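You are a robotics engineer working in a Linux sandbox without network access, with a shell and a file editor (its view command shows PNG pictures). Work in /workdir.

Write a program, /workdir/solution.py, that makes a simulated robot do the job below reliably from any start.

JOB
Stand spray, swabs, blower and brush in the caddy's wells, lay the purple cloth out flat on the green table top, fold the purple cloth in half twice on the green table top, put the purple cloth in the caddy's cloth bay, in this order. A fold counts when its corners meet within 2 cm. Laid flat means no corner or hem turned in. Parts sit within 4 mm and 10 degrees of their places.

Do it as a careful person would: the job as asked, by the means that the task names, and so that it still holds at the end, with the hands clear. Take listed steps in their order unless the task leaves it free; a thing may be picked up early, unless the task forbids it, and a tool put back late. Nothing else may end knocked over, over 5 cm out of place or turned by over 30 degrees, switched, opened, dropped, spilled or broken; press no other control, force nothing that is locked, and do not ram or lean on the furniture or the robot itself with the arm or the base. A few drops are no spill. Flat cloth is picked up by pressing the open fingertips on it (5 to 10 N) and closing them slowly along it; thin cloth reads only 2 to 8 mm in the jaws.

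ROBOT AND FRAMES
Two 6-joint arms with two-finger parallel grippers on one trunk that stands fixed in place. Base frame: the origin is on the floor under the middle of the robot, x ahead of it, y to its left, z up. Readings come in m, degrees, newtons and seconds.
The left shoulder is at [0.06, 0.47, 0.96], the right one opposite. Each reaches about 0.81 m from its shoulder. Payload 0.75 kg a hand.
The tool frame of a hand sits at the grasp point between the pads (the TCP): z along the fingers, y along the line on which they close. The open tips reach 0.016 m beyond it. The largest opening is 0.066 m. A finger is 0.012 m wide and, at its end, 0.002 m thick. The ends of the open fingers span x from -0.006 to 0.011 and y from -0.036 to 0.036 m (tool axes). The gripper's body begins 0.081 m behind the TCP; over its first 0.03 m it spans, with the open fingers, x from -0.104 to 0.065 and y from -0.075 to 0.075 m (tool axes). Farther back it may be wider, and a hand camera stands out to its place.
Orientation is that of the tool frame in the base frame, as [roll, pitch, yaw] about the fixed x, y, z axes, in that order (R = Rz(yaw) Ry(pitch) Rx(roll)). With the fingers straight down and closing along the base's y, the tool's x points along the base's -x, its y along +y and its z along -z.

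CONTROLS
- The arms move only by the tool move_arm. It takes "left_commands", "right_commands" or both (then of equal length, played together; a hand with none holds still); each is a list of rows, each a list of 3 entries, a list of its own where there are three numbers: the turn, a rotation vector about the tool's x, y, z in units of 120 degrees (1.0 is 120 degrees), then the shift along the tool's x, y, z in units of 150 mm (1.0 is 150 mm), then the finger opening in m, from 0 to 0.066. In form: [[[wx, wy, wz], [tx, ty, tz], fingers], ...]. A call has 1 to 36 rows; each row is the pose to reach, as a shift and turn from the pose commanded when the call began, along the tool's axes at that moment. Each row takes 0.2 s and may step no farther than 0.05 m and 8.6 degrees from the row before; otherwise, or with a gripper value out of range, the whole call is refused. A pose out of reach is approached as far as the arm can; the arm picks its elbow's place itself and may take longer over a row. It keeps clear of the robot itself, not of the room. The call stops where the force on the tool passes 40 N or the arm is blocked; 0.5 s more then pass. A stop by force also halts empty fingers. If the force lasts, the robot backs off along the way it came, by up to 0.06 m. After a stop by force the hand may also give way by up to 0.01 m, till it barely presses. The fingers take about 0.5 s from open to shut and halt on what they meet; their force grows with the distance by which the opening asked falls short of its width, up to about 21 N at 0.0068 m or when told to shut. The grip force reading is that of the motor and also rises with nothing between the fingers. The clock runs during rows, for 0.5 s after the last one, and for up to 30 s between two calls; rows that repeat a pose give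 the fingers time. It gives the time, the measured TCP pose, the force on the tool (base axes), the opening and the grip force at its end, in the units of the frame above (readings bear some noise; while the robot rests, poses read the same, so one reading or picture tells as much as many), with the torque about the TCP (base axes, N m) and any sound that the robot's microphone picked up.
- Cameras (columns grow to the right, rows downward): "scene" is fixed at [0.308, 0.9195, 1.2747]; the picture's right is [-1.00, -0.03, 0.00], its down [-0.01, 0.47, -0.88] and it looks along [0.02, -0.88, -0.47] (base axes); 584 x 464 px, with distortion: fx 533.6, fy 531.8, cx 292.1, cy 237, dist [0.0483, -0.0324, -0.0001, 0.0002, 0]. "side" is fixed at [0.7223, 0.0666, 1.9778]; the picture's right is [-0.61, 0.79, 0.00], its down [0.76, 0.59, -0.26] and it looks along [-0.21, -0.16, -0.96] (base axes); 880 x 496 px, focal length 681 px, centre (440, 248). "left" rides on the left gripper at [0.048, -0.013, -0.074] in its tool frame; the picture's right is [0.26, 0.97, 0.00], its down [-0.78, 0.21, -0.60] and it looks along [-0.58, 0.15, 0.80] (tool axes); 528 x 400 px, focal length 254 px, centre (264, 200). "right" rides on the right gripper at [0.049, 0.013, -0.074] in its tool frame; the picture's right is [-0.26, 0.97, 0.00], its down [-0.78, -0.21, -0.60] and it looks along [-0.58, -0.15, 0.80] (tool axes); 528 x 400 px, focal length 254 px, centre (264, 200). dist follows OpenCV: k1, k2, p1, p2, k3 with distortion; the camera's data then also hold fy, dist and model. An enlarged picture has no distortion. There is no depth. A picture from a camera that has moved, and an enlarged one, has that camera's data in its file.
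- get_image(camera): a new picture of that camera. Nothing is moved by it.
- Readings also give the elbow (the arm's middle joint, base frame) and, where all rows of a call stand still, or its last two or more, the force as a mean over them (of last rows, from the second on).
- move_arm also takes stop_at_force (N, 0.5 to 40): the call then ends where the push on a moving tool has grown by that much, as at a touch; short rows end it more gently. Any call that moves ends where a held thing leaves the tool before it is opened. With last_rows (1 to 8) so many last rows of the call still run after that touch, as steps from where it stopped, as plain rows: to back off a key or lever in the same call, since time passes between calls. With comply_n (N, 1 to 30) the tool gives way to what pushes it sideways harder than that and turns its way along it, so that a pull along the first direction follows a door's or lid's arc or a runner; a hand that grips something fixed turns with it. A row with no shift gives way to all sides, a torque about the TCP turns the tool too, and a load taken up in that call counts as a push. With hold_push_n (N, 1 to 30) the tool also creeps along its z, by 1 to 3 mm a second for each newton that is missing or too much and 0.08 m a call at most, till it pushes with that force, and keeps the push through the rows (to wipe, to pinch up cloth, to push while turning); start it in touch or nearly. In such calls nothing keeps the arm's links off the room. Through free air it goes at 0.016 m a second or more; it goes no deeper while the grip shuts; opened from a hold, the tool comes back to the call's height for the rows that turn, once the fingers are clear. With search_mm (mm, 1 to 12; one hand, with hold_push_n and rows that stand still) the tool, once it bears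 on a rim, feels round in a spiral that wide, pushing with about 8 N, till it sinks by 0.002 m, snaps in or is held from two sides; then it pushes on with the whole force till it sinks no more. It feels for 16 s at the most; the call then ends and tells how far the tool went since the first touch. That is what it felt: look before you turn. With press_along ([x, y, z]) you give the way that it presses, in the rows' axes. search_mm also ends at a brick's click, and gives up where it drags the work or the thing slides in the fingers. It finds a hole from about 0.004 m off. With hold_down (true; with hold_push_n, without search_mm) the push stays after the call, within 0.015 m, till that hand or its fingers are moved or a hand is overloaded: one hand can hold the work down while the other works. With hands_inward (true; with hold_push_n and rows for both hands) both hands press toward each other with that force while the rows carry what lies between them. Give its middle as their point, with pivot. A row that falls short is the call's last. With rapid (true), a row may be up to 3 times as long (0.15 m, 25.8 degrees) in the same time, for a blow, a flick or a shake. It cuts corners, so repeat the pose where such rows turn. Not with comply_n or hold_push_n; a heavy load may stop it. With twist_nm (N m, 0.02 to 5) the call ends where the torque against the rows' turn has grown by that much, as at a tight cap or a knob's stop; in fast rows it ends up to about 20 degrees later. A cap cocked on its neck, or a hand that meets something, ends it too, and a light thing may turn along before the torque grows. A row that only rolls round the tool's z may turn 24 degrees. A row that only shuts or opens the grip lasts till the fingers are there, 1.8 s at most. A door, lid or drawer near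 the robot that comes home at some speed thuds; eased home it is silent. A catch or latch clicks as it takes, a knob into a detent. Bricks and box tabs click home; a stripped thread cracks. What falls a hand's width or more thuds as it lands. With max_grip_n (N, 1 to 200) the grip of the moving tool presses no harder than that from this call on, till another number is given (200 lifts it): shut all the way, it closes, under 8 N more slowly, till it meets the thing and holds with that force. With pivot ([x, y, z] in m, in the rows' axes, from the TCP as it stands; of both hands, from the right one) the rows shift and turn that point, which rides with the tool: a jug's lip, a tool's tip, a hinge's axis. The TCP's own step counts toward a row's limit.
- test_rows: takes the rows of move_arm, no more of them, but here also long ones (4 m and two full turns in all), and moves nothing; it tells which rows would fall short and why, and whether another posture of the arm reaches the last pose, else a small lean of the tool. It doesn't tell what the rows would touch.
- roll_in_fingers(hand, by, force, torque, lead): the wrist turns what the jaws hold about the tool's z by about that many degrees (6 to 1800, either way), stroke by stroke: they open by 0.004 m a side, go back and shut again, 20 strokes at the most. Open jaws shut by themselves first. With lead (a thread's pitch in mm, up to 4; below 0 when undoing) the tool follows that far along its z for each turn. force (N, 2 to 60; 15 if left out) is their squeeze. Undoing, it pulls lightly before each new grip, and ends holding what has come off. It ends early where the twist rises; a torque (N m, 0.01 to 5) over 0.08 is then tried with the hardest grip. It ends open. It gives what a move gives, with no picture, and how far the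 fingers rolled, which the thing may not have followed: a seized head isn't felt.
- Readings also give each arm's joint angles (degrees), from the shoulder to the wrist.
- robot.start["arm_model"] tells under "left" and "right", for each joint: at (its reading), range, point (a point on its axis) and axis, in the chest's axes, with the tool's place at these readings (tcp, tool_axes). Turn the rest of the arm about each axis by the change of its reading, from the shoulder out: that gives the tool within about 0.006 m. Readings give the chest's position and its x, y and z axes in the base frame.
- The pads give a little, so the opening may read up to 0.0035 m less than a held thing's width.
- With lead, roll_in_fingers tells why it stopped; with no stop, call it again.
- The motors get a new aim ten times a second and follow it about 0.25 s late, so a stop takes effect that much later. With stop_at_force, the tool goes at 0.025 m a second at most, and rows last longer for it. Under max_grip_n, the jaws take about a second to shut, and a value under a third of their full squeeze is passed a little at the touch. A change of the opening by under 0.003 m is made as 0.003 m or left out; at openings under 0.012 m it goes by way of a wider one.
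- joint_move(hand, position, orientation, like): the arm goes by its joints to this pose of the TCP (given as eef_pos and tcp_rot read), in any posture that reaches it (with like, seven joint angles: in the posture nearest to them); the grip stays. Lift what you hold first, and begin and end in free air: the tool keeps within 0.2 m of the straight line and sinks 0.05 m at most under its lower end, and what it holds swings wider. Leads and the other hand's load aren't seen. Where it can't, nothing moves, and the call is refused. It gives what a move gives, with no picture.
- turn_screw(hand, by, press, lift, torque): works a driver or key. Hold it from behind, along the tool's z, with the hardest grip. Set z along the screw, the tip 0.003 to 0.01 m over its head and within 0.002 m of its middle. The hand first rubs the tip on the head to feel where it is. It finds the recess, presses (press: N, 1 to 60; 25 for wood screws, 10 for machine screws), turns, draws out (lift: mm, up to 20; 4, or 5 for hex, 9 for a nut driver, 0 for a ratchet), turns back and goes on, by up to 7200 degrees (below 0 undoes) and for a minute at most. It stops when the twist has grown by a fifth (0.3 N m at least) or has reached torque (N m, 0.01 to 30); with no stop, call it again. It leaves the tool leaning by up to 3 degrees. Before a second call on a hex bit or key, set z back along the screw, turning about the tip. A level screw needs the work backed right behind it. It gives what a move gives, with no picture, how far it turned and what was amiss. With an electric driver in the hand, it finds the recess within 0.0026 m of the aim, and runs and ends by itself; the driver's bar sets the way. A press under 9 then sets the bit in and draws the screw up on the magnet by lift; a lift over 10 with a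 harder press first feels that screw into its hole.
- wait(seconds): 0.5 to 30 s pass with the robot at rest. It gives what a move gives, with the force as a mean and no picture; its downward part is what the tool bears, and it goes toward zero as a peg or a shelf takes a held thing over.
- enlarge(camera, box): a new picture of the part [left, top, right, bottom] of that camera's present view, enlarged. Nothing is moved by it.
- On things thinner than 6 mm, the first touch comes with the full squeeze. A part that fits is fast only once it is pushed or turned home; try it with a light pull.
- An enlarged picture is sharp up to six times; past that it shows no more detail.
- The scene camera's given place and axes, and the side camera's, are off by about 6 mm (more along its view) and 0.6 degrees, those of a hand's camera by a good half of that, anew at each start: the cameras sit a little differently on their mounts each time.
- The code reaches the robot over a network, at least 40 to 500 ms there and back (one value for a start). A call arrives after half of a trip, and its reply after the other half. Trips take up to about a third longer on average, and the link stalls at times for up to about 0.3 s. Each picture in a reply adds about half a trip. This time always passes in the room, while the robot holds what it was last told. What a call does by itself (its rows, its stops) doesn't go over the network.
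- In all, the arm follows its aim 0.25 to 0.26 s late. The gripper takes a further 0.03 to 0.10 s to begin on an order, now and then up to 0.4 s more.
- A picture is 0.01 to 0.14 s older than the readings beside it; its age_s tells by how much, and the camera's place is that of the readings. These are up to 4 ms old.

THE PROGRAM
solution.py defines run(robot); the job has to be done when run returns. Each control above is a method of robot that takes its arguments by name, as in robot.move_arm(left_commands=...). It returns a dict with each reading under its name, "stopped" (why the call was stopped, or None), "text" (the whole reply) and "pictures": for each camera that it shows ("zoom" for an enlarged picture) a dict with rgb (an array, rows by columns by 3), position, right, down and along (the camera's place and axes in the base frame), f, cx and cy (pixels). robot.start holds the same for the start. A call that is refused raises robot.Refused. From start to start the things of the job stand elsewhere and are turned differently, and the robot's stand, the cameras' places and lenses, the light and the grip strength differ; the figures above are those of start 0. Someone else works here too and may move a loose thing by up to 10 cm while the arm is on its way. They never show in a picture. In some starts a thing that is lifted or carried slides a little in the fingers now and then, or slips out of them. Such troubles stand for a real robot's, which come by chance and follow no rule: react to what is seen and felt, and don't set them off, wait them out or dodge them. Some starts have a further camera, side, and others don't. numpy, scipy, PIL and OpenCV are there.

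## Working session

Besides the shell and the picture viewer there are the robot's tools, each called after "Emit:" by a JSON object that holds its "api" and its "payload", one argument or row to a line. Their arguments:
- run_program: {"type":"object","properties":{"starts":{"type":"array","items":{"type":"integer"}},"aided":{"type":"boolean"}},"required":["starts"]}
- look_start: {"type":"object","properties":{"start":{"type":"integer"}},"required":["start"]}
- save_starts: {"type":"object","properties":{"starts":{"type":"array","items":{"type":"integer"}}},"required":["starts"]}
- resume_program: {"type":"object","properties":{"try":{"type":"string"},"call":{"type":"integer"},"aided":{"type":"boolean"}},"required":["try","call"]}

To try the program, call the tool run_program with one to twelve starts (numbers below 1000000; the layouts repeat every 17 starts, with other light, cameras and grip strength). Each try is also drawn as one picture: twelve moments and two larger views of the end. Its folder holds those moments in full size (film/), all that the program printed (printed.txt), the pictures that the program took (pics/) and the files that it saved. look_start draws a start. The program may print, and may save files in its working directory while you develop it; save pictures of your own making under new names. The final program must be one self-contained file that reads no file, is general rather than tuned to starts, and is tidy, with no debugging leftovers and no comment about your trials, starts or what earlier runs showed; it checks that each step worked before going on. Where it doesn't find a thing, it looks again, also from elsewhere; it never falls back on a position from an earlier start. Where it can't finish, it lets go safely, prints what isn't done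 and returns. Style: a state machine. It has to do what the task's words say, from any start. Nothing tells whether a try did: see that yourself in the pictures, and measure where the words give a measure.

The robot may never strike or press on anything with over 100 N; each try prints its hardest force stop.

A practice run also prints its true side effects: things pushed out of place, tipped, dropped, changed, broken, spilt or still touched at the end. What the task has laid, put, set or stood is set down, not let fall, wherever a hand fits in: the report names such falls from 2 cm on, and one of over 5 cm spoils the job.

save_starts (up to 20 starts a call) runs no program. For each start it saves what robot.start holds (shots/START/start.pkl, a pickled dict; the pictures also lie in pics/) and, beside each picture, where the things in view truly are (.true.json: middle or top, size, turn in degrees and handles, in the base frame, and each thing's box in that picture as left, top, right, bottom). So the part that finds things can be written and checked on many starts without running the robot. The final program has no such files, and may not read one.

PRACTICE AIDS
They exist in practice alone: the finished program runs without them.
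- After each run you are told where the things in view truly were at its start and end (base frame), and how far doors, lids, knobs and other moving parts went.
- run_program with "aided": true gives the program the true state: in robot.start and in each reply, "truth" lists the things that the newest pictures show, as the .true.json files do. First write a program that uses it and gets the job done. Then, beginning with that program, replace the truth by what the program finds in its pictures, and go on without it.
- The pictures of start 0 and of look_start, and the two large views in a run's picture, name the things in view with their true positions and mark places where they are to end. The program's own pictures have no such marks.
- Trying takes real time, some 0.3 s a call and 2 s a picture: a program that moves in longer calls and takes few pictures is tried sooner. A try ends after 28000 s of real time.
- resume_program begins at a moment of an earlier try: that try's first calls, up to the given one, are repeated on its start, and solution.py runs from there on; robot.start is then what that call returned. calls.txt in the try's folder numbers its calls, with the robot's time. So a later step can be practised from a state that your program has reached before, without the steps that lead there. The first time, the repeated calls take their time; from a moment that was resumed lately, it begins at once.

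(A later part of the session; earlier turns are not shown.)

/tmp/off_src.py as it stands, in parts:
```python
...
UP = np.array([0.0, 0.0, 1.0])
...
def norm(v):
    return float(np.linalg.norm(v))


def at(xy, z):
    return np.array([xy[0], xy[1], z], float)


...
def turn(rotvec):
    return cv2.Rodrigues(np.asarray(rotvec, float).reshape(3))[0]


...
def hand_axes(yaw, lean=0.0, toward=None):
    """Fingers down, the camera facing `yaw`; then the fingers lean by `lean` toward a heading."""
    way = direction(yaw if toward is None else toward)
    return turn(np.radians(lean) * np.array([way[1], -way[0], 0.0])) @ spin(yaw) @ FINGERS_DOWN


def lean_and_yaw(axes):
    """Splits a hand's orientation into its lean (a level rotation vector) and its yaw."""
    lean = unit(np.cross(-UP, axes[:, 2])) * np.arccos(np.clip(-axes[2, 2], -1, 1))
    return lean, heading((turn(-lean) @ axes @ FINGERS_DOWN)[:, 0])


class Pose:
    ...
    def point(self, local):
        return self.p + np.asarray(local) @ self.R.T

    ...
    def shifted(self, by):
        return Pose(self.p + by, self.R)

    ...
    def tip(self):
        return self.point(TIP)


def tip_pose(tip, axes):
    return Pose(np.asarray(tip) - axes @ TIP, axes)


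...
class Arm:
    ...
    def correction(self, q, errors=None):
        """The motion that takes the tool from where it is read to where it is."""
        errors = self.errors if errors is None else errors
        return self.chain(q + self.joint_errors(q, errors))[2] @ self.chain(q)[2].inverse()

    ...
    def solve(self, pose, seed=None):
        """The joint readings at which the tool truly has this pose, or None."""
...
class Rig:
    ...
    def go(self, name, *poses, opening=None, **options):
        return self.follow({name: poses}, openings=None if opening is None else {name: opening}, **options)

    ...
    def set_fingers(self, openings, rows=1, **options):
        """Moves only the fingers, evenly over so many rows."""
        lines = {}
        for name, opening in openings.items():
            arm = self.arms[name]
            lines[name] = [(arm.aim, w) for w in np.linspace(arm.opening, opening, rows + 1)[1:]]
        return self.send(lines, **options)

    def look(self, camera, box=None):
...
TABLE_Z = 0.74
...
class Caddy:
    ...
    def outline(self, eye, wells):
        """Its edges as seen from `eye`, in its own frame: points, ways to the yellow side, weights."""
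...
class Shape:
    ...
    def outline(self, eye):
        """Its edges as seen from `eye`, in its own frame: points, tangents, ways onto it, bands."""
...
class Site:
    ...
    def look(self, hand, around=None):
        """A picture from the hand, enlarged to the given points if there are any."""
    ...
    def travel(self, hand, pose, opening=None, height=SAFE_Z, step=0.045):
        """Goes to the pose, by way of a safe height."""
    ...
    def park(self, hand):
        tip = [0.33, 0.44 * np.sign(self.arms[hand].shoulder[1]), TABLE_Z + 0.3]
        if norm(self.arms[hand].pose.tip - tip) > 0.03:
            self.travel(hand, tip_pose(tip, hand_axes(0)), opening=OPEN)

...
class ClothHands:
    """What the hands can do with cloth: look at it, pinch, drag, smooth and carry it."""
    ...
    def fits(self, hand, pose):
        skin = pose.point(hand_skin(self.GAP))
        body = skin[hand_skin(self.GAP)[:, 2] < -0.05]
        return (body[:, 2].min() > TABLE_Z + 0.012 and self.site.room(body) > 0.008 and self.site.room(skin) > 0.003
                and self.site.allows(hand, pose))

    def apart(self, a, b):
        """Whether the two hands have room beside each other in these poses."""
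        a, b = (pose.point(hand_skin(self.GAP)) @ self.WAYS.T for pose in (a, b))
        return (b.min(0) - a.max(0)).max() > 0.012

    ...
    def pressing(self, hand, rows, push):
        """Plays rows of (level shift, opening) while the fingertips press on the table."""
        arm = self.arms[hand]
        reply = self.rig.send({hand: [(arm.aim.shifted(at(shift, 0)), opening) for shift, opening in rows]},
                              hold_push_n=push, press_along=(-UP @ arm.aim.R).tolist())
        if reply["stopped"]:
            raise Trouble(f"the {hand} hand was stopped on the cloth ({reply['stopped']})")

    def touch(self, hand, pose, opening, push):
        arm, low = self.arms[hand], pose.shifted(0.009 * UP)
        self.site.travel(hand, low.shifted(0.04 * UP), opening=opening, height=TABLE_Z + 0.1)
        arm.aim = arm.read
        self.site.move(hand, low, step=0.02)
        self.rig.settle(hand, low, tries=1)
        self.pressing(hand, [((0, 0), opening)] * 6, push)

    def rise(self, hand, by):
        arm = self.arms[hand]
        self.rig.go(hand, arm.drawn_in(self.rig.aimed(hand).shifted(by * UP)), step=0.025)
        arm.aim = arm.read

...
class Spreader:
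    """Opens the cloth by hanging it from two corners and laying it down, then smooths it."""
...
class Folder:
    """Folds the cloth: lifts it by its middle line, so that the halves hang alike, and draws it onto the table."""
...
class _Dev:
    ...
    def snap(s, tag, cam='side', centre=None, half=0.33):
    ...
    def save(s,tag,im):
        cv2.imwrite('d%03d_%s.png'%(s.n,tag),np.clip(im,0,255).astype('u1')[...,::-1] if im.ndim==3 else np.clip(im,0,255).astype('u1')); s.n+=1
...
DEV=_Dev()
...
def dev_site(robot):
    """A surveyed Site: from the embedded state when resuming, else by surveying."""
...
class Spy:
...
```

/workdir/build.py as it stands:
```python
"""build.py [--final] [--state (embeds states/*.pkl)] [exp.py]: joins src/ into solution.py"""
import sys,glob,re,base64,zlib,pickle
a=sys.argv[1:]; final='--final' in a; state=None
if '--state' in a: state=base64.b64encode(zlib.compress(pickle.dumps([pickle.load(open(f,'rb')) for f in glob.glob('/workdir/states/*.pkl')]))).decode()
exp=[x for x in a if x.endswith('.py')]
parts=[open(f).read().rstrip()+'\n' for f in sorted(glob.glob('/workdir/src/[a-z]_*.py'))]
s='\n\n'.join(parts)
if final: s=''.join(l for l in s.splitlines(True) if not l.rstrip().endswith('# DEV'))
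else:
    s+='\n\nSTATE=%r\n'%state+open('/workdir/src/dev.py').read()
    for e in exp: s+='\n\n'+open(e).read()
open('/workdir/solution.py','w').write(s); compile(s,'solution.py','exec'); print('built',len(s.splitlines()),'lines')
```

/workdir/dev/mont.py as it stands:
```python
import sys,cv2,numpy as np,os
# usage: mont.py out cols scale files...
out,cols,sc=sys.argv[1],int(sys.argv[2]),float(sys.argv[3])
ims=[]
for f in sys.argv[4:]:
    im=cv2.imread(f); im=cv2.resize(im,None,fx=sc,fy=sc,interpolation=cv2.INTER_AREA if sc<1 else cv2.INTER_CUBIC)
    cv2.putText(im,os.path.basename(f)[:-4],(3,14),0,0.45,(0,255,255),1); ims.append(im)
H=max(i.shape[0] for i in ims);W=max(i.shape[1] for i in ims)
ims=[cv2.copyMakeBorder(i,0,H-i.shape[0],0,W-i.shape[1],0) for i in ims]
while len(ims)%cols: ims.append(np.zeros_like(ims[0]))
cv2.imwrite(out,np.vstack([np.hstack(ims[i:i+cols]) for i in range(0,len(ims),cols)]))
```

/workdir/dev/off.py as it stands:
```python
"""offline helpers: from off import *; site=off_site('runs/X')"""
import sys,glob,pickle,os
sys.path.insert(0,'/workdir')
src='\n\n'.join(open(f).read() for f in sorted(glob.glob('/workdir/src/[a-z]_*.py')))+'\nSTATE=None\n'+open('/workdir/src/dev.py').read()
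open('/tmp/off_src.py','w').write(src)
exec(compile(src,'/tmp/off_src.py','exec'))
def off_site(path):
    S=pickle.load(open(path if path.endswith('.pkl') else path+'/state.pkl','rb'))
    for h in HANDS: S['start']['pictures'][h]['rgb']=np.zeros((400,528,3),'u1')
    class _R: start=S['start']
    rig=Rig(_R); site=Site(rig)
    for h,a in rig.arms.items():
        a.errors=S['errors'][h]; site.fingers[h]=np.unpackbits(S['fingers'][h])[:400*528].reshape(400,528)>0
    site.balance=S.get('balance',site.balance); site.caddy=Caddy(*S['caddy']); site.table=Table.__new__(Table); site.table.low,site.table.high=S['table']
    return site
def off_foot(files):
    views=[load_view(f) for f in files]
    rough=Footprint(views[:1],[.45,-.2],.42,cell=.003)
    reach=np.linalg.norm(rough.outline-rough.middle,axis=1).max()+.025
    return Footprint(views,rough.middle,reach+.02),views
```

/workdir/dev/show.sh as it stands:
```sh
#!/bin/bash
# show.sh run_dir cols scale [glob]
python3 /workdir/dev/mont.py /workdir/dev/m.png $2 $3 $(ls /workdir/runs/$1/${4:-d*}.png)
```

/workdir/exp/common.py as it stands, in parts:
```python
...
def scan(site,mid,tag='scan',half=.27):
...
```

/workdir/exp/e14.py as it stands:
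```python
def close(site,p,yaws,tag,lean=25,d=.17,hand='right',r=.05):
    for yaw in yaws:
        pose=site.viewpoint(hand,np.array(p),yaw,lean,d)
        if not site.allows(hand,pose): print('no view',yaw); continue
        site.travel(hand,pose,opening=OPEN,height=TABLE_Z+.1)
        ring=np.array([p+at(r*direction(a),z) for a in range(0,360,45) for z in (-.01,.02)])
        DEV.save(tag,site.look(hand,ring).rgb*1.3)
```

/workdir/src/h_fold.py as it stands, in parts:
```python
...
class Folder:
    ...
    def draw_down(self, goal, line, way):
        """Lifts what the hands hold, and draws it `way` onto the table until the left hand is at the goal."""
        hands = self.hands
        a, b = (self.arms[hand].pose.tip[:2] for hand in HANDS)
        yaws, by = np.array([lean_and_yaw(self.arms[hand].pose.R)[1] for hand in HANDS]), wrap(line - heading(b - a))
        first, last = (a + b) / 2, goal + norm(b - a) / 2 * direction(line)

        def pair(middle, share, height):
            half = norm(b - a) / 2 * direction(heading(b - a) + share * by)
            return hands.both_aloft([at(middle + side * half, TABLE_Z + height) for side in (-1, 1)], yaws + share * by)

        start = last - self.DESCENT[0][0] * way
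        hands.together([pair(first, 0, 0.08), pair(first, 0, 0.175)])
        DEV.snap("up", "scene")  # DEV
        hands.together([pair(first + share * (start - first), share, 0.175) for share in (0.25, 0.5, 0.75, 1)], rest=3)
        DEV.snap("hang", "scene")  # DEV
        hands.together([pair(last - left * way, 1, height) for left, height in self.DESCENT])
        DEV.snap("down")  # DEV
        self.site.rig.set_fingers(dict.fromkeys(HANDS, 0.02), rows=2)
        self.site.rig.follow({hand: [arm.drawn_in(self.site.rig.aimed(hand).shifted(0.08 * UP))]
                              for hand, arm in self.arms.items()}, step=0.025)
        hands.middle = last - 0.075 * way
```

View /workdir/dev/m.png

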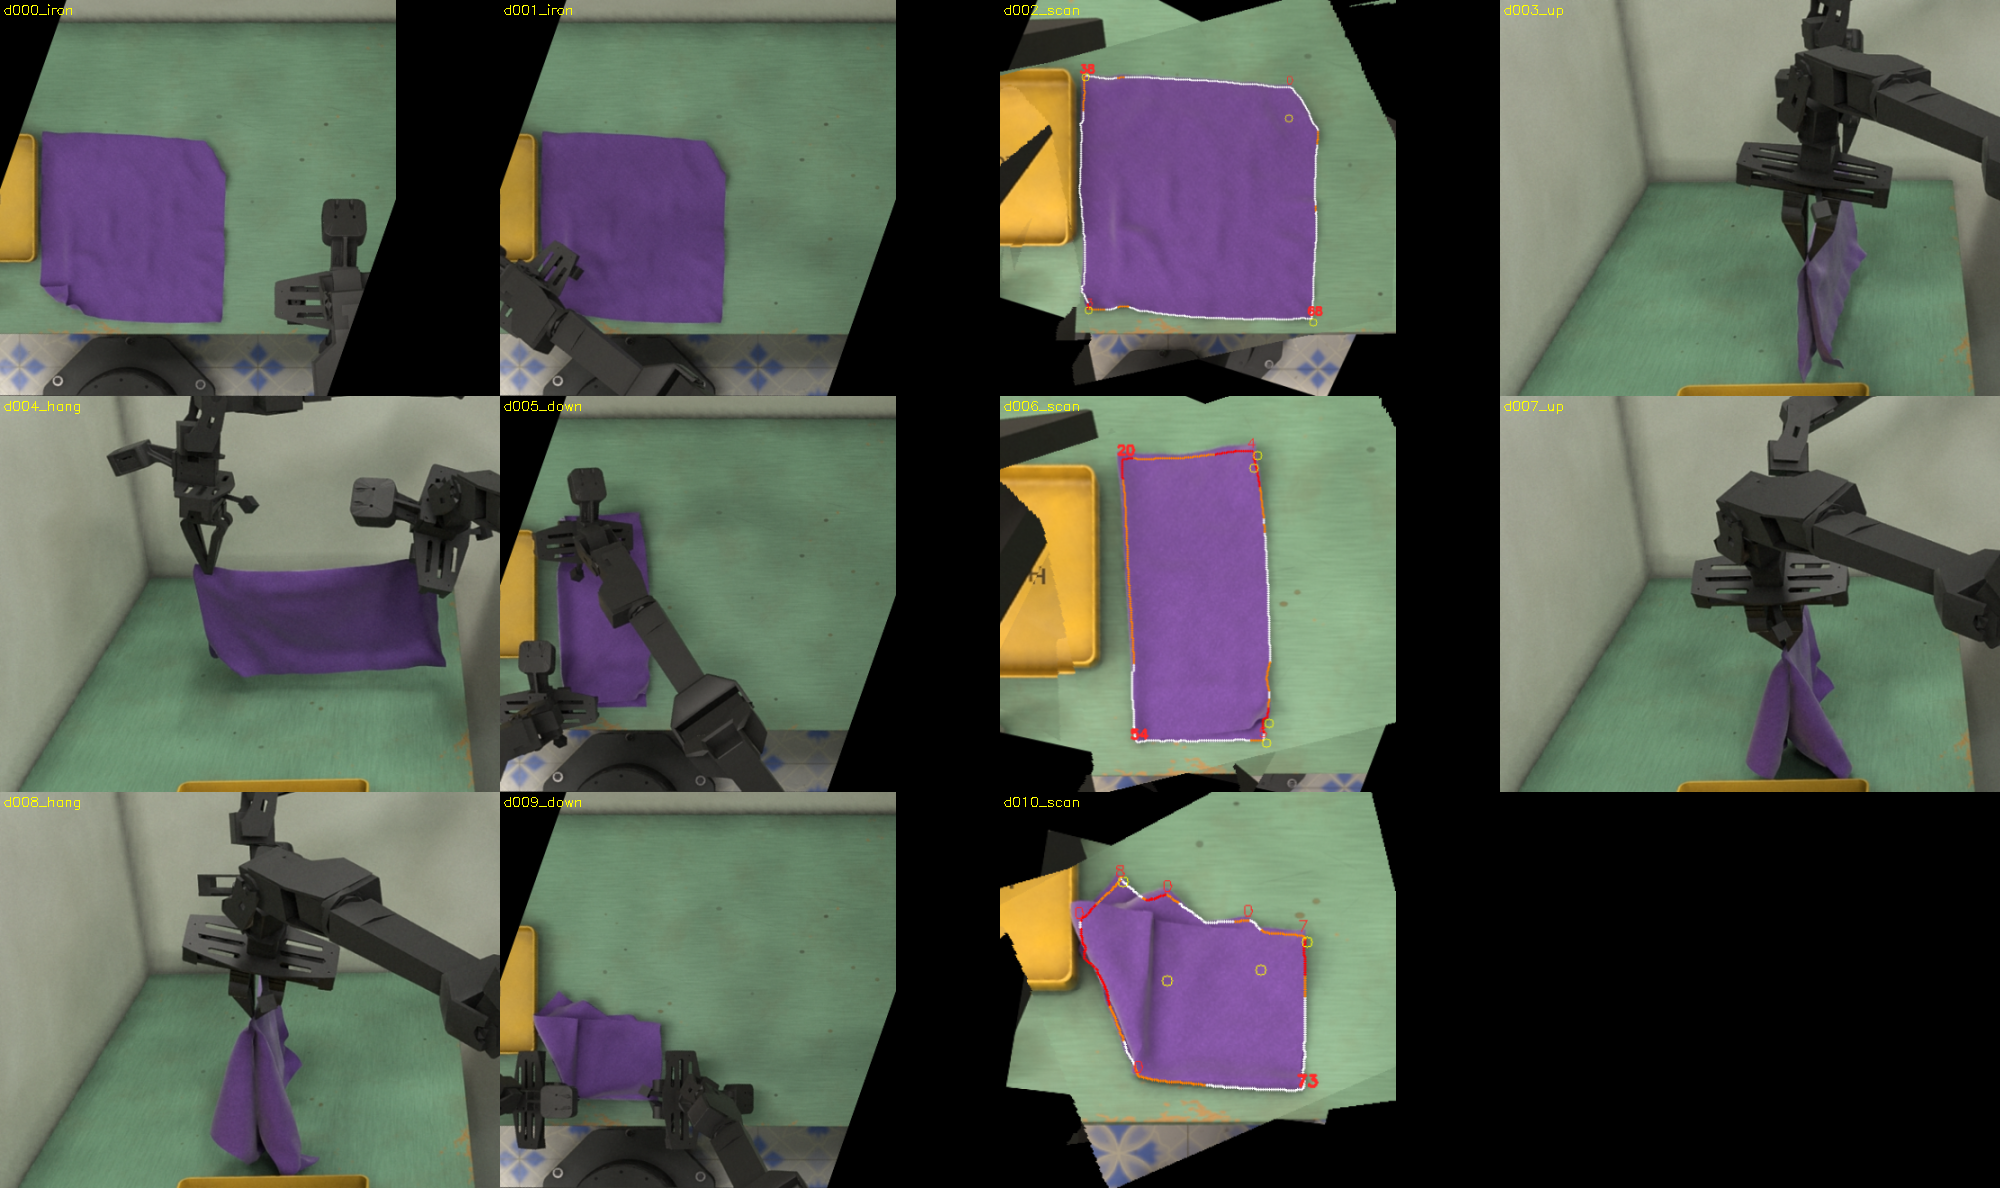

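```bash
cd /workdir && tail -32 runs/036_start3/calls.txt | cut -c1-260; ls runs/036_start3 runs/036_start3/pics | head -60
```

```text
293 520.6 s enlarge
294 528.5 s move_arm
295 529.7 s move_arm
296 529.8 s enlarge
297 532.5 s move_arm
298 536.2 s move_arm
299 537.4 s move_arm
300 539.2 s move_arm
301 543.9 s move_arm
302 544.9 s move_arm
303 547.1 s move_arm
304 548.3 s move_arm
305 550.1 s move_arm
306 552.2 s move_arm
307 553.2 s move_arm
308 555.2 s move_arm
309 555.3 s enlarge
310 557.6 s move_arm
311 557.7 s enlarge
312 560.6 s move_arm
313 560.7 s enlarge
314 562.5 s move_arm
315 563.9 s move_arm
316 567.7 s move_arm
317 575.6 s move_arm
318 578.6 s move_arm
319 578.7 s get_image
320 578.8 s enlarge
321 580.8 s move_arm
322 580.9 s enlarge
323 582.5 s move_arm
324 582.6 s enlarge
runs/036_start3:
calls.txt
d000_iron.png
d001_iron.png
d002_scan.png
d003_up.png
d004_hang.png
d005_down.png
d006_scan.png
d007_up.png
d008_hang.png
d009_down.png
d010_scan.png
film
film.png
pics
printed.txt
solution.py
state.pkl
v001_scan.pkl
v002_scan.pkl
v003_scan.pkl
v004_scan.pkl
v005_scan.pkl
v006_scan.pkl
v007_scan.pkl
v008_scan.pkl
v009_scan.pkl

runs/036_start3/pics:
294_zoom.json
294_zoom.png
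295_scene.json
295_scene.png
303_zoom.json
303_zoom.png
311_zoom.json
311_zoom.png
313_right.json
313_right.png
314_zoom.json
314_zoom.png
316_zoom.json
316_zoom.png
318_zoom.json
318_zoom.png
333_zoom.json
333_zoom.png
336_zoom.json
336_zoom.png
338_zoom.json
338_zoom.png
343_right.json
343_right.png
344_zoom.json
344_zoom.png
346_zoom.json
346_zoom.png
350_zoom.json
350_zoom.png
```

```bash
cd /workdir
cat > exp/r.py <<'EOF'
def test(H,tag,x,y,gap,push,rows,hand='right',yaw=90,lean=0,up=.06):
    site=H.site; arm=site.arms[hand]; rig=site.rig
    pose=tip_pose([x,y,TABLE_Z],hand_axes(yaw,lean)); H.touch(hand,pose,gap,push); w=[]
    ring=lambda: arm.pose.tip+np.array([[a,b,c] for a in(-.06,.06) for b in(-.03,.03) for c in (-.04,.01)])
    DEV.save(tag+'pre',site.look(hand,ring()).rgb*1.4); t=DEV.time
    H.pressing(hand,[((0,0),o) for o in np.linspace(gap,0,rows+1)[1:]],push); w.append((arm.width,arm.squeeze,round(DEV.time-t,1)))
    H.pressing(hand,[((0,0),0)]*6,push); w.append((arm.width,arm.squeeze))
    DEV.save(tag+'shut',site.look(hand,ring()).rgb*1.4)
    H.rise(hand,.04); w.append((arm.width,arm.squeeze))
    H.rise(hand,up-.02); w.append((arm.width,arm.squeeze,round(arm.pose.tip[2]-TABLE_Z,3)))
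    DEV.save(tag+'up',site.look(hand,ring()).rgb*1.4); print(tag,gap,push,rows,w)
    rig.go(hand,pose.shifted(.012*UP),step=.02); H.pressing(hand,[((0,0),0)]*6,6); H.pressing(hand,[((0,0),o) for o in np.linspace(.014,gap+.004,4)]+[((0,0),gap+.004)],6); H.rise(hand,.07)
    DEV.snap(tag)
def run(robot):
    robot=Spy(robot); site=dev_site(robot); H=ClothHands(site); S=Spreader(H); F=Folder(S); rig=site.rig
    test(H,'a',.48,-.135,.04,8,3)
    test(H,'b',.56,-.13,.06,8,6)
    test(H,'c',.40,-.135,.04,4,6)
    print('END',DEV.calls)
EOF
python3 build.py --state exp/common.py exp/e14.py exp/r.py
```

```text
built 2328 lines
```

Emit:
{"api": "resume_program", "payload": {
  "try": "036_start3",
  "call": 296,
  "aided": true
}}

```text
start 3: the program ran to its end; ended at 598 s after 47 calls; force stops 0; side effects: none; picture: runs/037_start3/film.png
truly, at the start (base frame, m): blue spray bottle middle [0.345, 0.308, 0.79], turned 56.0 degrees; white swab pot middle [0.314, 0.147, 0.777], turned -174.0 degrees; red dust blower middle [0.334, 0.236, 0.794], turned -68.0 degrees; dusting brush middle [0.306, 0.041, 0.793], turned -149.0 degrees; purple cloth middle [0.588, -0.215, 0.753], its own corners [[0.579, -0.1, 0.75], [0.541, -0.179, 0.741], [0.562, -0.341, 0.741], [0.681, -0.206, 0.741]], 24% lying open; green table top top [0.536, -0.108, 0.74], turned 90.0 degrees; caddy's cloth bay top [0.5, 0.126, 0.744], turned -90.0 degrees; yellow cleaning caddy middle [0.5, 0.19, 0.753], turned -90.0 degrees
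truly, at the end (base frame, m): blue spray bottle middle [0.345, 0.308, 0.79], turned 56.0 degrees; white swab pot middle [0.314, 0.147, 0.777], turned -174.0 degrees; red dust blower middle [0.334, 0.236, 0.794], turned -68.0 degrees; dusting brush middle [0.502, 0.272, 0.815], turned -149.0 degrees; purple cloth middle [0.481, -0.11, 0.748], its own corners [[0.593, -0.189, 0.746], [0.406, -0.199, 0.761], [0.368, -0.17, 0.744], [0.561, -0.133, 0.74]], 38% lying open; green table top top [0.536, -0.108, 0.74], turned 90.0 degrees; caddy's cloth bay top [0.5, 0.126, 0.744], turned -90.0 degrees; yellow cleaning caddy middle [0.5, 0.19, 0.753], turned -90.0 degrees
a 0.04 8 3 [(0.0042, 5.4, 6.8), (0.0042, 4.9), (0.0015, 31.1), (0.0015, 30.8, np.float64(0.056))]
  snap 3 a [[0.587, -0.19, 0.745], [0.365, -0.188, 0.756], [0.319, -0.166, 0.744], [0.614, -0.153, 0.756]] 0.48 0.773 {}
b 0.06 8 6 [(0.003, 9.3, 7.3), (0.003, 9.0), (0.003, 8.9), (0.003, 8.9, np.float64(0.052))]
  snap 7 b [[0.588, -0.18, 0.741], [0.394, -0.196, 0.76], [0.35, -0.179, 0.744], [0.565, -0.13, 0.74]] 0.42 0.775 {}
c 0.04 4 6 [(0.0021, 31.0, 2.7), (0.0021, 31.3), (0.0021, 31.0), (0.0021, 31.4, np.float64(0.064))]
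  snap 11 c [[0.593, -0.189, 0.746], [0.405, -0.199, 0.761], [0.368, -0.17, 0.744], [0.561, -0.133, 0.74]] 0.38 0.777 {}
END 47
```

```bash
cd /workdir; dev/show.sh 037_start3 4 0.9
```

```text
(no output)
```

View /workdir/dev/m.png

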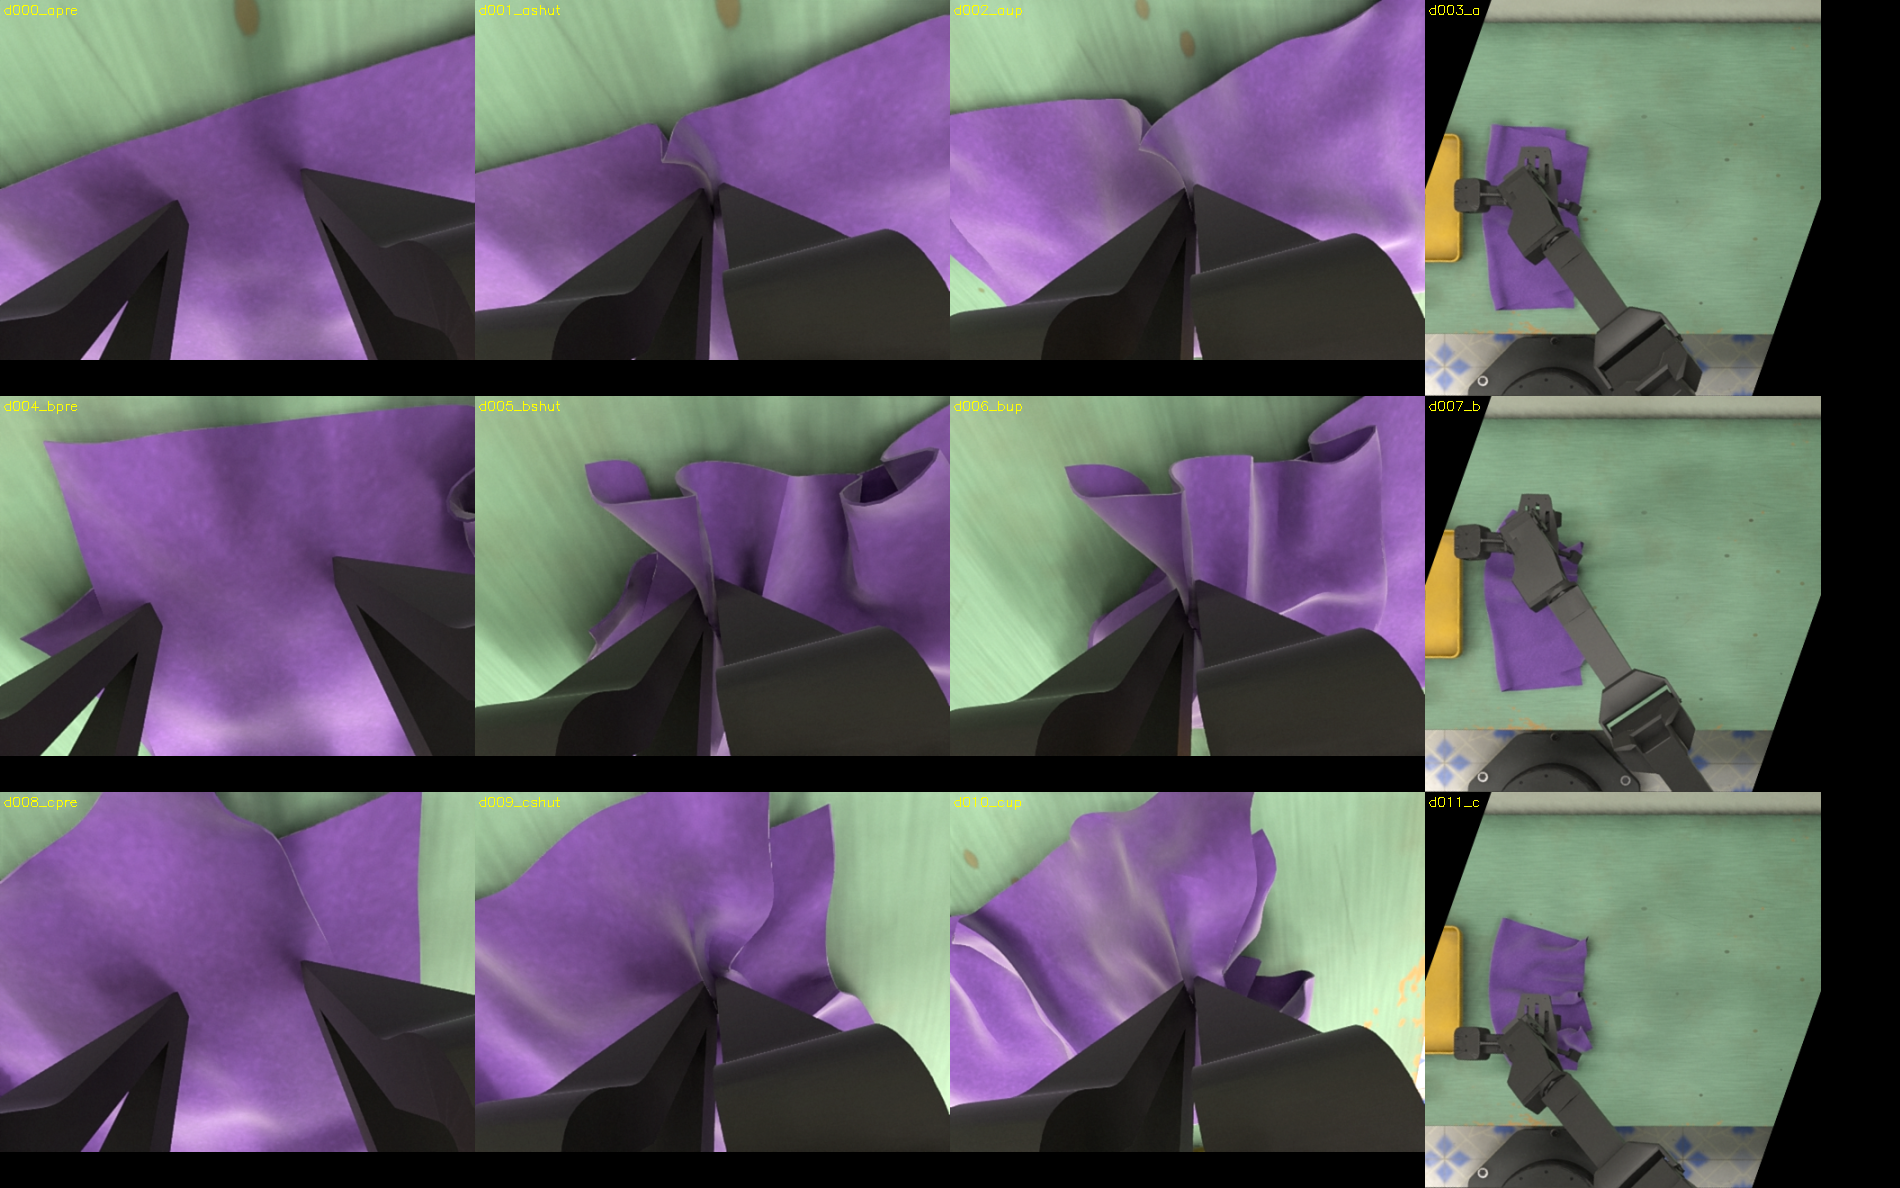

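```bash
cd /workdir && cat > exp/p2.py <<'EOF'
def pinch2(H,hand,x,y,yaw,lean,gap,push,rows,plain=False):
    site=H.site; arm=site.arms[hand]; rig=site.rig
    pose=tip_pose([x,y,TABLE_Z],hand_axes(yaw,lean)); H.touch(hand,pose,gap,push); t=DEV.time; w=[]
    if plain: rig.set_fingers({hand:0},rows=rows)
    else: H.pressing(hand,[((0,0),o) for o in np.linspace(gap,0,rows+1)[1:]],push)
    w.append((arm.width,arm.squeeze,round(DEV.time-t,1),arm.force.tolist()))
    H.rise(hand,.03); w.append((arm.width,arm.squeeze,round(arm.pose.tip[2]-TABLE_Z,3))); print(hand,gap,push,rows,plain,w)
def ws(site): print('   w',[(a.width,a.squeeze) for a in site.arms.values()])
EOF
cat > exp/r.py <<'EOF'
def run(robot):
    robot=Spy(robot); site=dev_site(robot); H=ClothHands(site); S=Spreader(H); F=Folder(S); rig=site.rig
    pinch2(H,'right',.476,-.138,90,30,.05,4,6)
    pinch2(H,'left',.479,-.022,-90,30,.05,4,6)
    F.draw_down(S.home+(.02,-.02),-90,np.array([-1.,0])); DEV.snap('end')
    print('END',DEV.calls)
EOF
sed -i 's/        DEV.snap("up", "scene")  # DEV/        DEV.snap("up", "scene"); ws(self.site)  # DEV/' src/h_fold.py
python3 build.py --state exp/common.py exp/p2.py exp/r.py
```

```text
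built 2316 lines
```

Emit:
{"api": "resume_program", "payload": {
  "try": "036_start3",
  "call": 296,
  "aided": true
}}

```text
start 3: the program ran to its end; ended at 565 s after 22 calls; force stops 0; side effects: none; picture: runs/038_start3/film.png
truly, at the start (base frame, m): blue spray bottle middle [0.345, 0.308, 0.79], turned 56.0 degrees; white swab pot middle [0.314, 0.147, 0.777], turned -174.0 degrees; red dust blower middle [0.334, 0.236, 0.794], turned -68.0 degrees; dusting brush middle [0.306, 0.041, 0.793], turned -149.0 degrees; purple cloth middle [0.588, -0.215, 0.753], its own corners [[0.579, -0.1, 0.75], [0.541, -0.179, 0.741], [0.562, -0.341, 0.741], [0.681, -0.206, 0.741]], 24% lying open; green table top top [0.536, -0.108, 0.74], turned 90.0 degrees; caddy's cloth bay top [0.5, 0.126, 0.744], turned -90.0 degrees; yellow cleaning caddy middle [0.5, 0.19, 0.753], turned -90.0 degrees
truly, at the end (base frame, m): blue spray bottle middle [0.345, 0.308, 0.79], turned 56.0 degrees; white swab pot middle [0.314, 0.147, 0.777], turned -174.0 degrees; red dust blower middle [0.334, 0.236, 0.794], turned -68.0 degrees; dusting brush middle [0.502, 0.272, 0.815], turned -149.0 degrees; purple cloth middle [0.395, -0.075, 0.752], its own corners [[0.465, -0.172, 0.75], [0.402, -0.164, 0.741], [0.425, -0.073, 0.741], [0.495, -0.019, 0.75]], 31% lying open; green table top top [0.536, -0.108, 0.74], turned 90.0 degrees; caddy's cloth bay top [0.5, 0.126, 0.744], turned -90.0 degrees; yellow cleaning caddy middle [0.5, 0.19, 0.753], turned -90.0 degrees
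right 0.05 4 6 False [(0.0089, 26.9, 2.5, [-4.1, -2.1, 7.9]), (0.0087, 27.0, np.float64(0.017))]
left 0.05 4 6 False [(0.0017, 27.8, 3.0, [2.3, -1.1, 6.8]), (0.0017, 28.5, np.float64(0.013))]
  snap 0 up [[0.507, -0.151, 0.77], [0.454, -0.171, 0.789], [0.419, -0.079, 0.741], [0.54, -0.033, 0.743]] 0.14 0.921 {}
   w [(0.0017, 28.4), (0.0087, 26.9)]
  snap 1 hang [[0.554, -0.171, 0.784], [0.505, -0.202, 0.799], [0.48, -0.069, 0.741], [0.547, -0.026, 0.741]] 0.14 0.935 {}
  snap 2 down [[0.465, -0.172, 0.75], [0.402, -0.164, 0.741], [0.425, -0.073, 0.741], [0.492, -0.019, 0.756]] 0.3 0.788 {}
  snap 3 end [[0.465, -0.172, 0.75], [0.402, -0.164, 0.741], [0.425, -0.073, 0.741], [0.495, -0.019, 0.75]] 0.31 0.785 {}
END 22
```

```bash
cd /workdir; dev/show.sh 038_start3 4 0.9
```

```text
(no output)
```

View /workdir/dev/m.png

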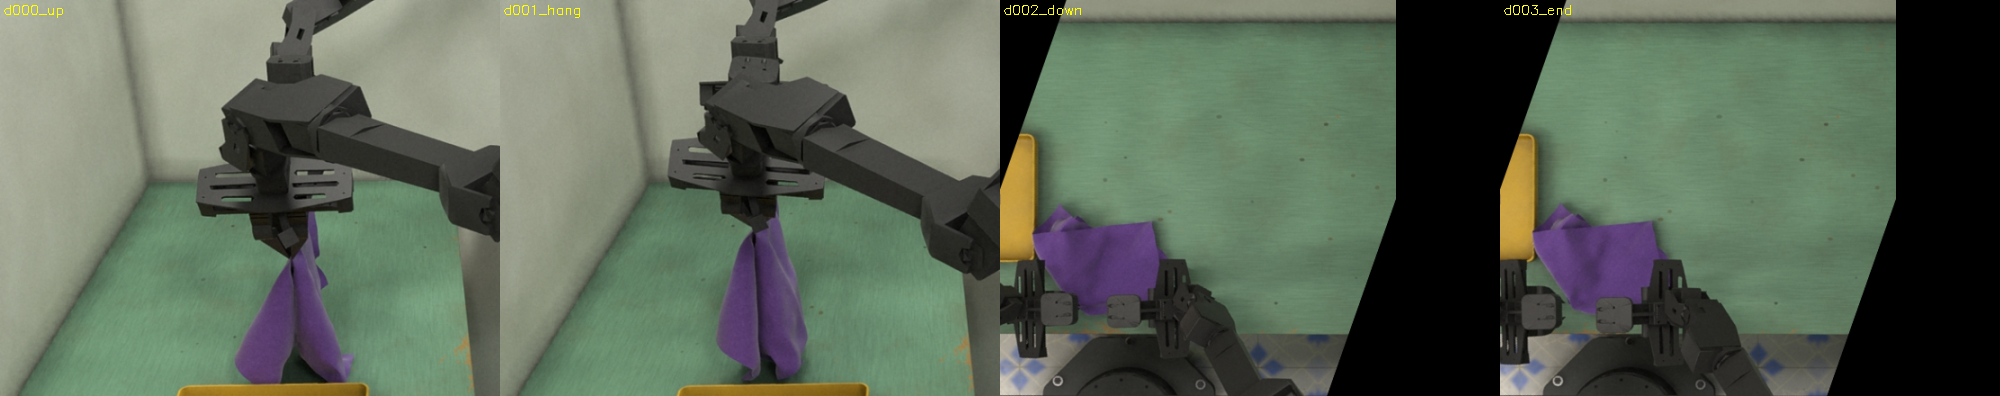

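```bash
cd /workdir && cat > exp/r.py <<'EOF'
def run(robot):
    robot=Spy(robot); site=dev_site(robot); H=ClothHands(site); S=Spreader(H); F=Folder(S); rig=site.rig; arm=site.arms['right']
    pinch2(H,'right',.476,-.128,90,0,.064,8,6,True)
    for up in (0,.04,.05,.07):
        if up: H.rise('right',up)
        DEV.save('up',site.look('right').rgb*1.4); DEV.snap('up','scene'); ws(site)
    print('END',DEV.calls)
EOF
python3 build.py --state exp/common.py exp/p2.py exp/r.py
```

```text
built 2317 lines
```

Emit:
{"api": "resume_program", "payload": {
  "try": "036_start3",
  "call": 296,
  "aided": true
}}

```text
start 3: the program ran to its end; ended at 553 s after 17 calls; force stops 0; side effects: cc cloth is still touched; picture: runs/039_start3/film.png
truly, at the start (base frame, m): blue spray bottle middle [0.345, 0.308, 0.79], turned 56.0 degrees; white swab pot middle [0.314, 0.147, 0.777], turned -174.0 degrees; red dust blower middle [0.334, 0.236, 0.794], turned -68.0 degrees; dusting brush middle [0.306, 0.041, 0.793], turned -149.0 degrees; purple cloth middle [0.588, -0.215, 0.753], its own corners [[0.579, -0.1, 0.75], [0.541, -0.179, 0.741], [0.562, -0.341, 0.741], [0.681, -0.206, 0.741]], 24% lying open; green table top top [0.536, -0.108, 0.74], turned 90.0 degrees; caddy's cloth bay top [0.5, 0.126, 0.744], turned -90.0 degrees; yellow cleaning caddy middle [0.5, 0.19, 0.753], turned -90.0 degrees
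truly, at the end (base frame, m): blue spray bottle middle [0.345, 0.308, 0.79], turned 56.0 degrees; white swab pot middle [0.314, 0.147, 0.777], turned -174.0 degrees; red dust blower middle [0.334, 0.236, 0.794], turned -68.0 degrees; dusting brush middle [0.502, 0.272, 0.815], turned -149.0 degrees; purple cloth middle [0.473, -0.112, 0.833], its own corners [[0.5, -0.175, 0.782], [0.421, -0.183, 0.803], [0.454, -0.2, 0.761], [0.479, -0.169, 0.784]], 11% lying open; green table top top [0.536, -0.108, 0.74], turned 90.0 degrees; caddy's cloth bay top [0.5, 0.126, 0.744], turned -90.0 degrees; yellow cleaning caddy middle [0.5, 0.19, 0.753], turned -90.0 degrees
right 0.064 8 6 True [(0.0044, 5.3, 7.6, [2.3, 3.1, 12.3]), (0.0025, 31.4, np.float64(0.009))]
  snap 1 up [[0.597, -0.177, 0.758], [0.363, -0.184, 0.759], [0.336, -0.177, 0.744], [0.596, -0.168, 0.75]] 0.44 0.775 {}
   w [(0.0659, 0.0), (0.0025, 31.4)]
  snap 3 up [[0.574, -0.189, 0.757], [0.368, -0.188, 0.758], [0.335, -0.178, 0.744], [0.575, -0.18, 0.749]] 0.42 0.812 {}
   w [(0.0659, 0.0), (0.0025, 30.9)]
  snap 5 up [[0.529, -0.199, 0.748], [0.414, -0.201, 0.751], [0.381, -0.193, 0.744], [0.527, -0.188, 0.742]] 0.31 0.862 {}
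   w [(0.0659, 0.1), (0.0025, 30.8)]
  snap 7 up [[0.5, -0.175, 0.782], [0.423, -0.185, 0.803], [0.458, -0.2, 0.761], [0.479, -0.169, 0.783]] 0.11 0.933 {}
   w [(0.0659, 0.0), (0.0025, 31.1)]
END 17
```

```bash
cd /workdir; dev/show.sh 039_start3 4 0.9
```

```text
(no output)
```

View /workdir/dev/m.png

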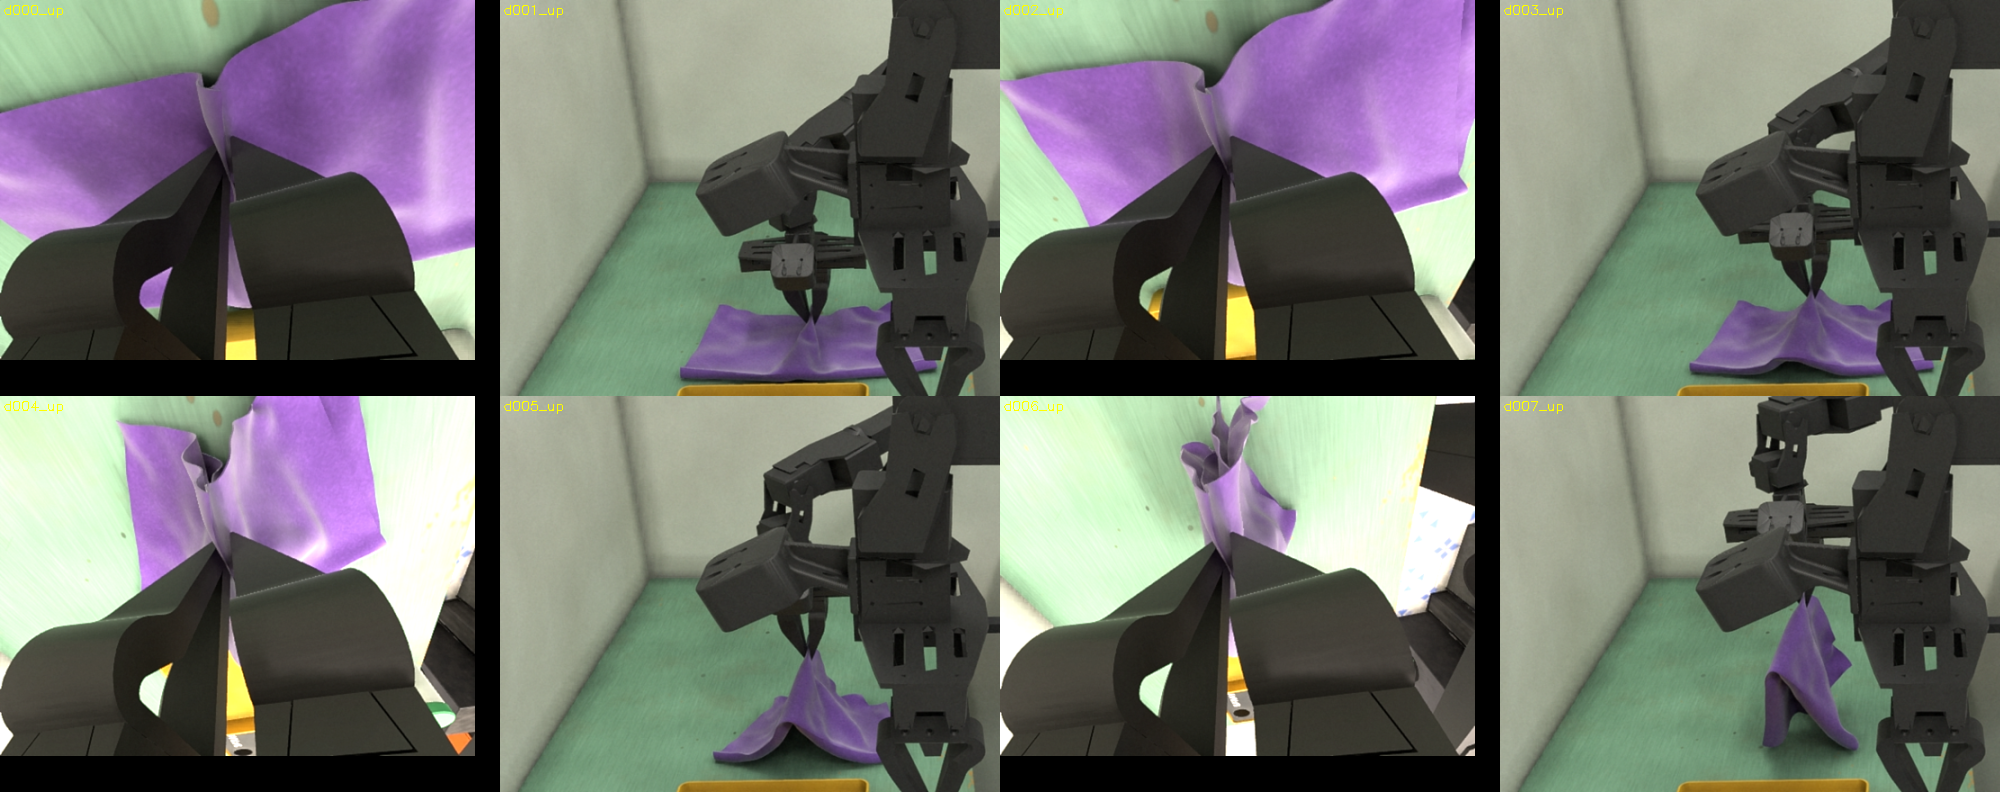

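```bash
cd /workdir && cat > exp/r.py <<'EOF'
def edge(fp,p,way):
    way=np.array(way,float); pts=fp.outline[abs((fp.outline-p)@[way[1],-way[0]])<.003]; return pts[(pts@way).argmax()]
def regrasp(H,hand,p,yaw,lean,gap=.05,out=.008,tilt=7):
    site=H.site; rig=site.rig; arm=site.arms[hand]
    R=turn(np.radians(-tilt)*np.array([0,1.,0]))@hand_axes(yaw,lean); pose=tip_pose(at(p+(gap/2-out,0),TABLE_Z+.006),R)
    print('tips z',[round(pose.point([0,s*gap/2,.016])[2]-TABLE_Z,4) for s in(-1,1)],[round(pose.point([0,s*gap/2,.016])[0],3) for s in(-1,1)])
    H.touch(hand,pose,gap,4); DEV.save('pre',site.look(hand).rgb*1.4)
    H.pressing(hand,[((0,0),o) for o in np.linspace(gap,0,5)[1:]],4); H.rise(hand,.03); DEV.save('got',site.look(hand).rgb*1.4); ws(site)
def run(robot):
    robot=Spy(robot); site=dev_site(robot); H=ClothHands(site); S=Spreader(H); F=Folder(S); rig=site.rig
    pinch2(H,'right',.476,-.135,-90,0,.064,8,4,True)
    pinch2(H,'left',.479,-.028,-90,40,.064,8,4,True)
    F.draw_down(S.home+(.03,-.02),-90,np.array([-1.,0])); DEV.snap('end')
    fp=H.scan(); print('CALL',DEV.calls)
    a=edge(fp,fp.middle+(0,.05),(-1,0)); b=edge(fp,fp.middle-(0,.05),(-1,0)); print(a,b)
    regrasp(H,'right',b,90,30); regrasp(H,'left',a,-90,30)
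    F.draw_down(site.caddy.pose.point([-.07,-.064+.05,0])[:2],-90,np.array([-1.,0])); site.park('right'); site.park('left'); DEV.snap('bay',centre=[.5,.1,.74],half=.2)
    print('END',DEV.calls)
EOF
python3 build.py --state exp/common.py exp/p2.py exp/r.py; cat > dev/fake.py <<'EOF'
from off import *
def fake(site,verbose=True):
    def send(rows,**o):
        for n,l in rows.items():
            a=site.arms[n]; a.aim,a.opening=l[-1]; a.read=a.aim; q=a.solve(a.correction(a.q)@a.aim,a.q); a.q=a.q if q is None else q; a.width=.0025 if a.opening==0 else a.opening
        if len(rows)>1 and verbose: print('send',{n:(len(l),site.arms[n].pose.tip.round(3).tolist(),round(lean_and_yaw(l[-1][0].R)[1]),round(np.degrees(norm(lean_and_yaw(l[-1][0].R)[0])))) for n,l in rows.items()})
        return dict(stopped=None)
    site.rig.send=send; DEV.fixed={}
EOF
cat > /tmp/t.py <<'EOF'
import sys; sys.path.insert(0,'/workdir/dev')
import off
from fake import *
off.ws=lambda s:None
site=off_site('runs/035_start3'); fake(site)
H=ClothHands(site); S=Spreader(H); F=Folder(S)
a,b=tip_pose([.479,-.028,.76],hand_axes(-90,40)),tip_pose([.476,-.135,.74],hand_axes(-90,0)); print(H.apart(a,b),H.fits('left',a))
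site.travel('left',a,opening=0); site.travel('right',b,opening=0); F.draw_down(S.home+(.03,-.02),-90,np.array([-1.,0]))
a,b=tip_pose([.33,-.05,.76],hand_axes(-90,30)),tip_pose([.33,-.15,.74],hand_axes(90,30)); print(H.apart(a,b),H.fits('left',a))
site.travel('left',a,opening=0); site.travel('right',b,opening=0); F.draw_down(site.caddy.pose.point([-.07,-.064+.05,0])[:2],-90,np.array([-1.,0]))
EOF
python3 /tmp/t.py
```

```text
built 2328 lines
True True
send {'left': (9, [0.479, -0.028, 0.915], -89, 32), 'right': (9, [0.476, -0.136, 0.915], -87, 28)}
send {'left': (9, [0.528, -0.048, 0.915], -90, 39), 'right': (9, [0.528, -0.155, 0.915], -87, 13)}
send {'left': (12, [0.328, -0.047, 0.754], -87, 31), 'right': (12, [0.327, -0.155, 0.754], -85, 29)}
send {'left': (2, [0.328, -0.048, 0.754], -87, 31), 'right': (2, [0.328, -0.155, 0.754], -85, 29)}
send {'left': (4, [0.328, -0.048, 0.834], -87, 32), 'right': (4, [0.328, -0.155, 0.834], -85, 28)}
False True
send {'left': (7, [0.33, -0.05, 0.915], -88, 46), 'right': (7, [0.33, -0.15, 0.915], 93, 43)}
send {'left': (20, [0.633, 0.165, 0.922], -91, 23), 'right': (20, [0.628, 0.079, 0.916], 99, 65)}
send {'left': (13, [0.428, 0.179, 0.754], -88, 45), 'right': (13, [0.427, 0.078, 0.754], 93, 43)}
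send {'left': (2, [0.428, 0.179, 0.754], -88, 45), 'right': (2, [0.428, 0.078, 0.754], 93, 43)}
send {'left': (4, [0.428, 0.179, 0.834], -88, 45), 'right': (4, [0.428, 0.078, 0.834], 93, 43)}
```

```bash
cd /workdir && sed -i "s/regrasp(H,'right',b,90,30); regrasp(H,'left',a,-90,30)/regrasp(H,'right',b,90,36); regrasp(H,'left',a,-90,36)/" exp/r.py && python3 build.py --state exp/common.py exp/p2.py exp/r.py
```

```text
built 2328 lines
```

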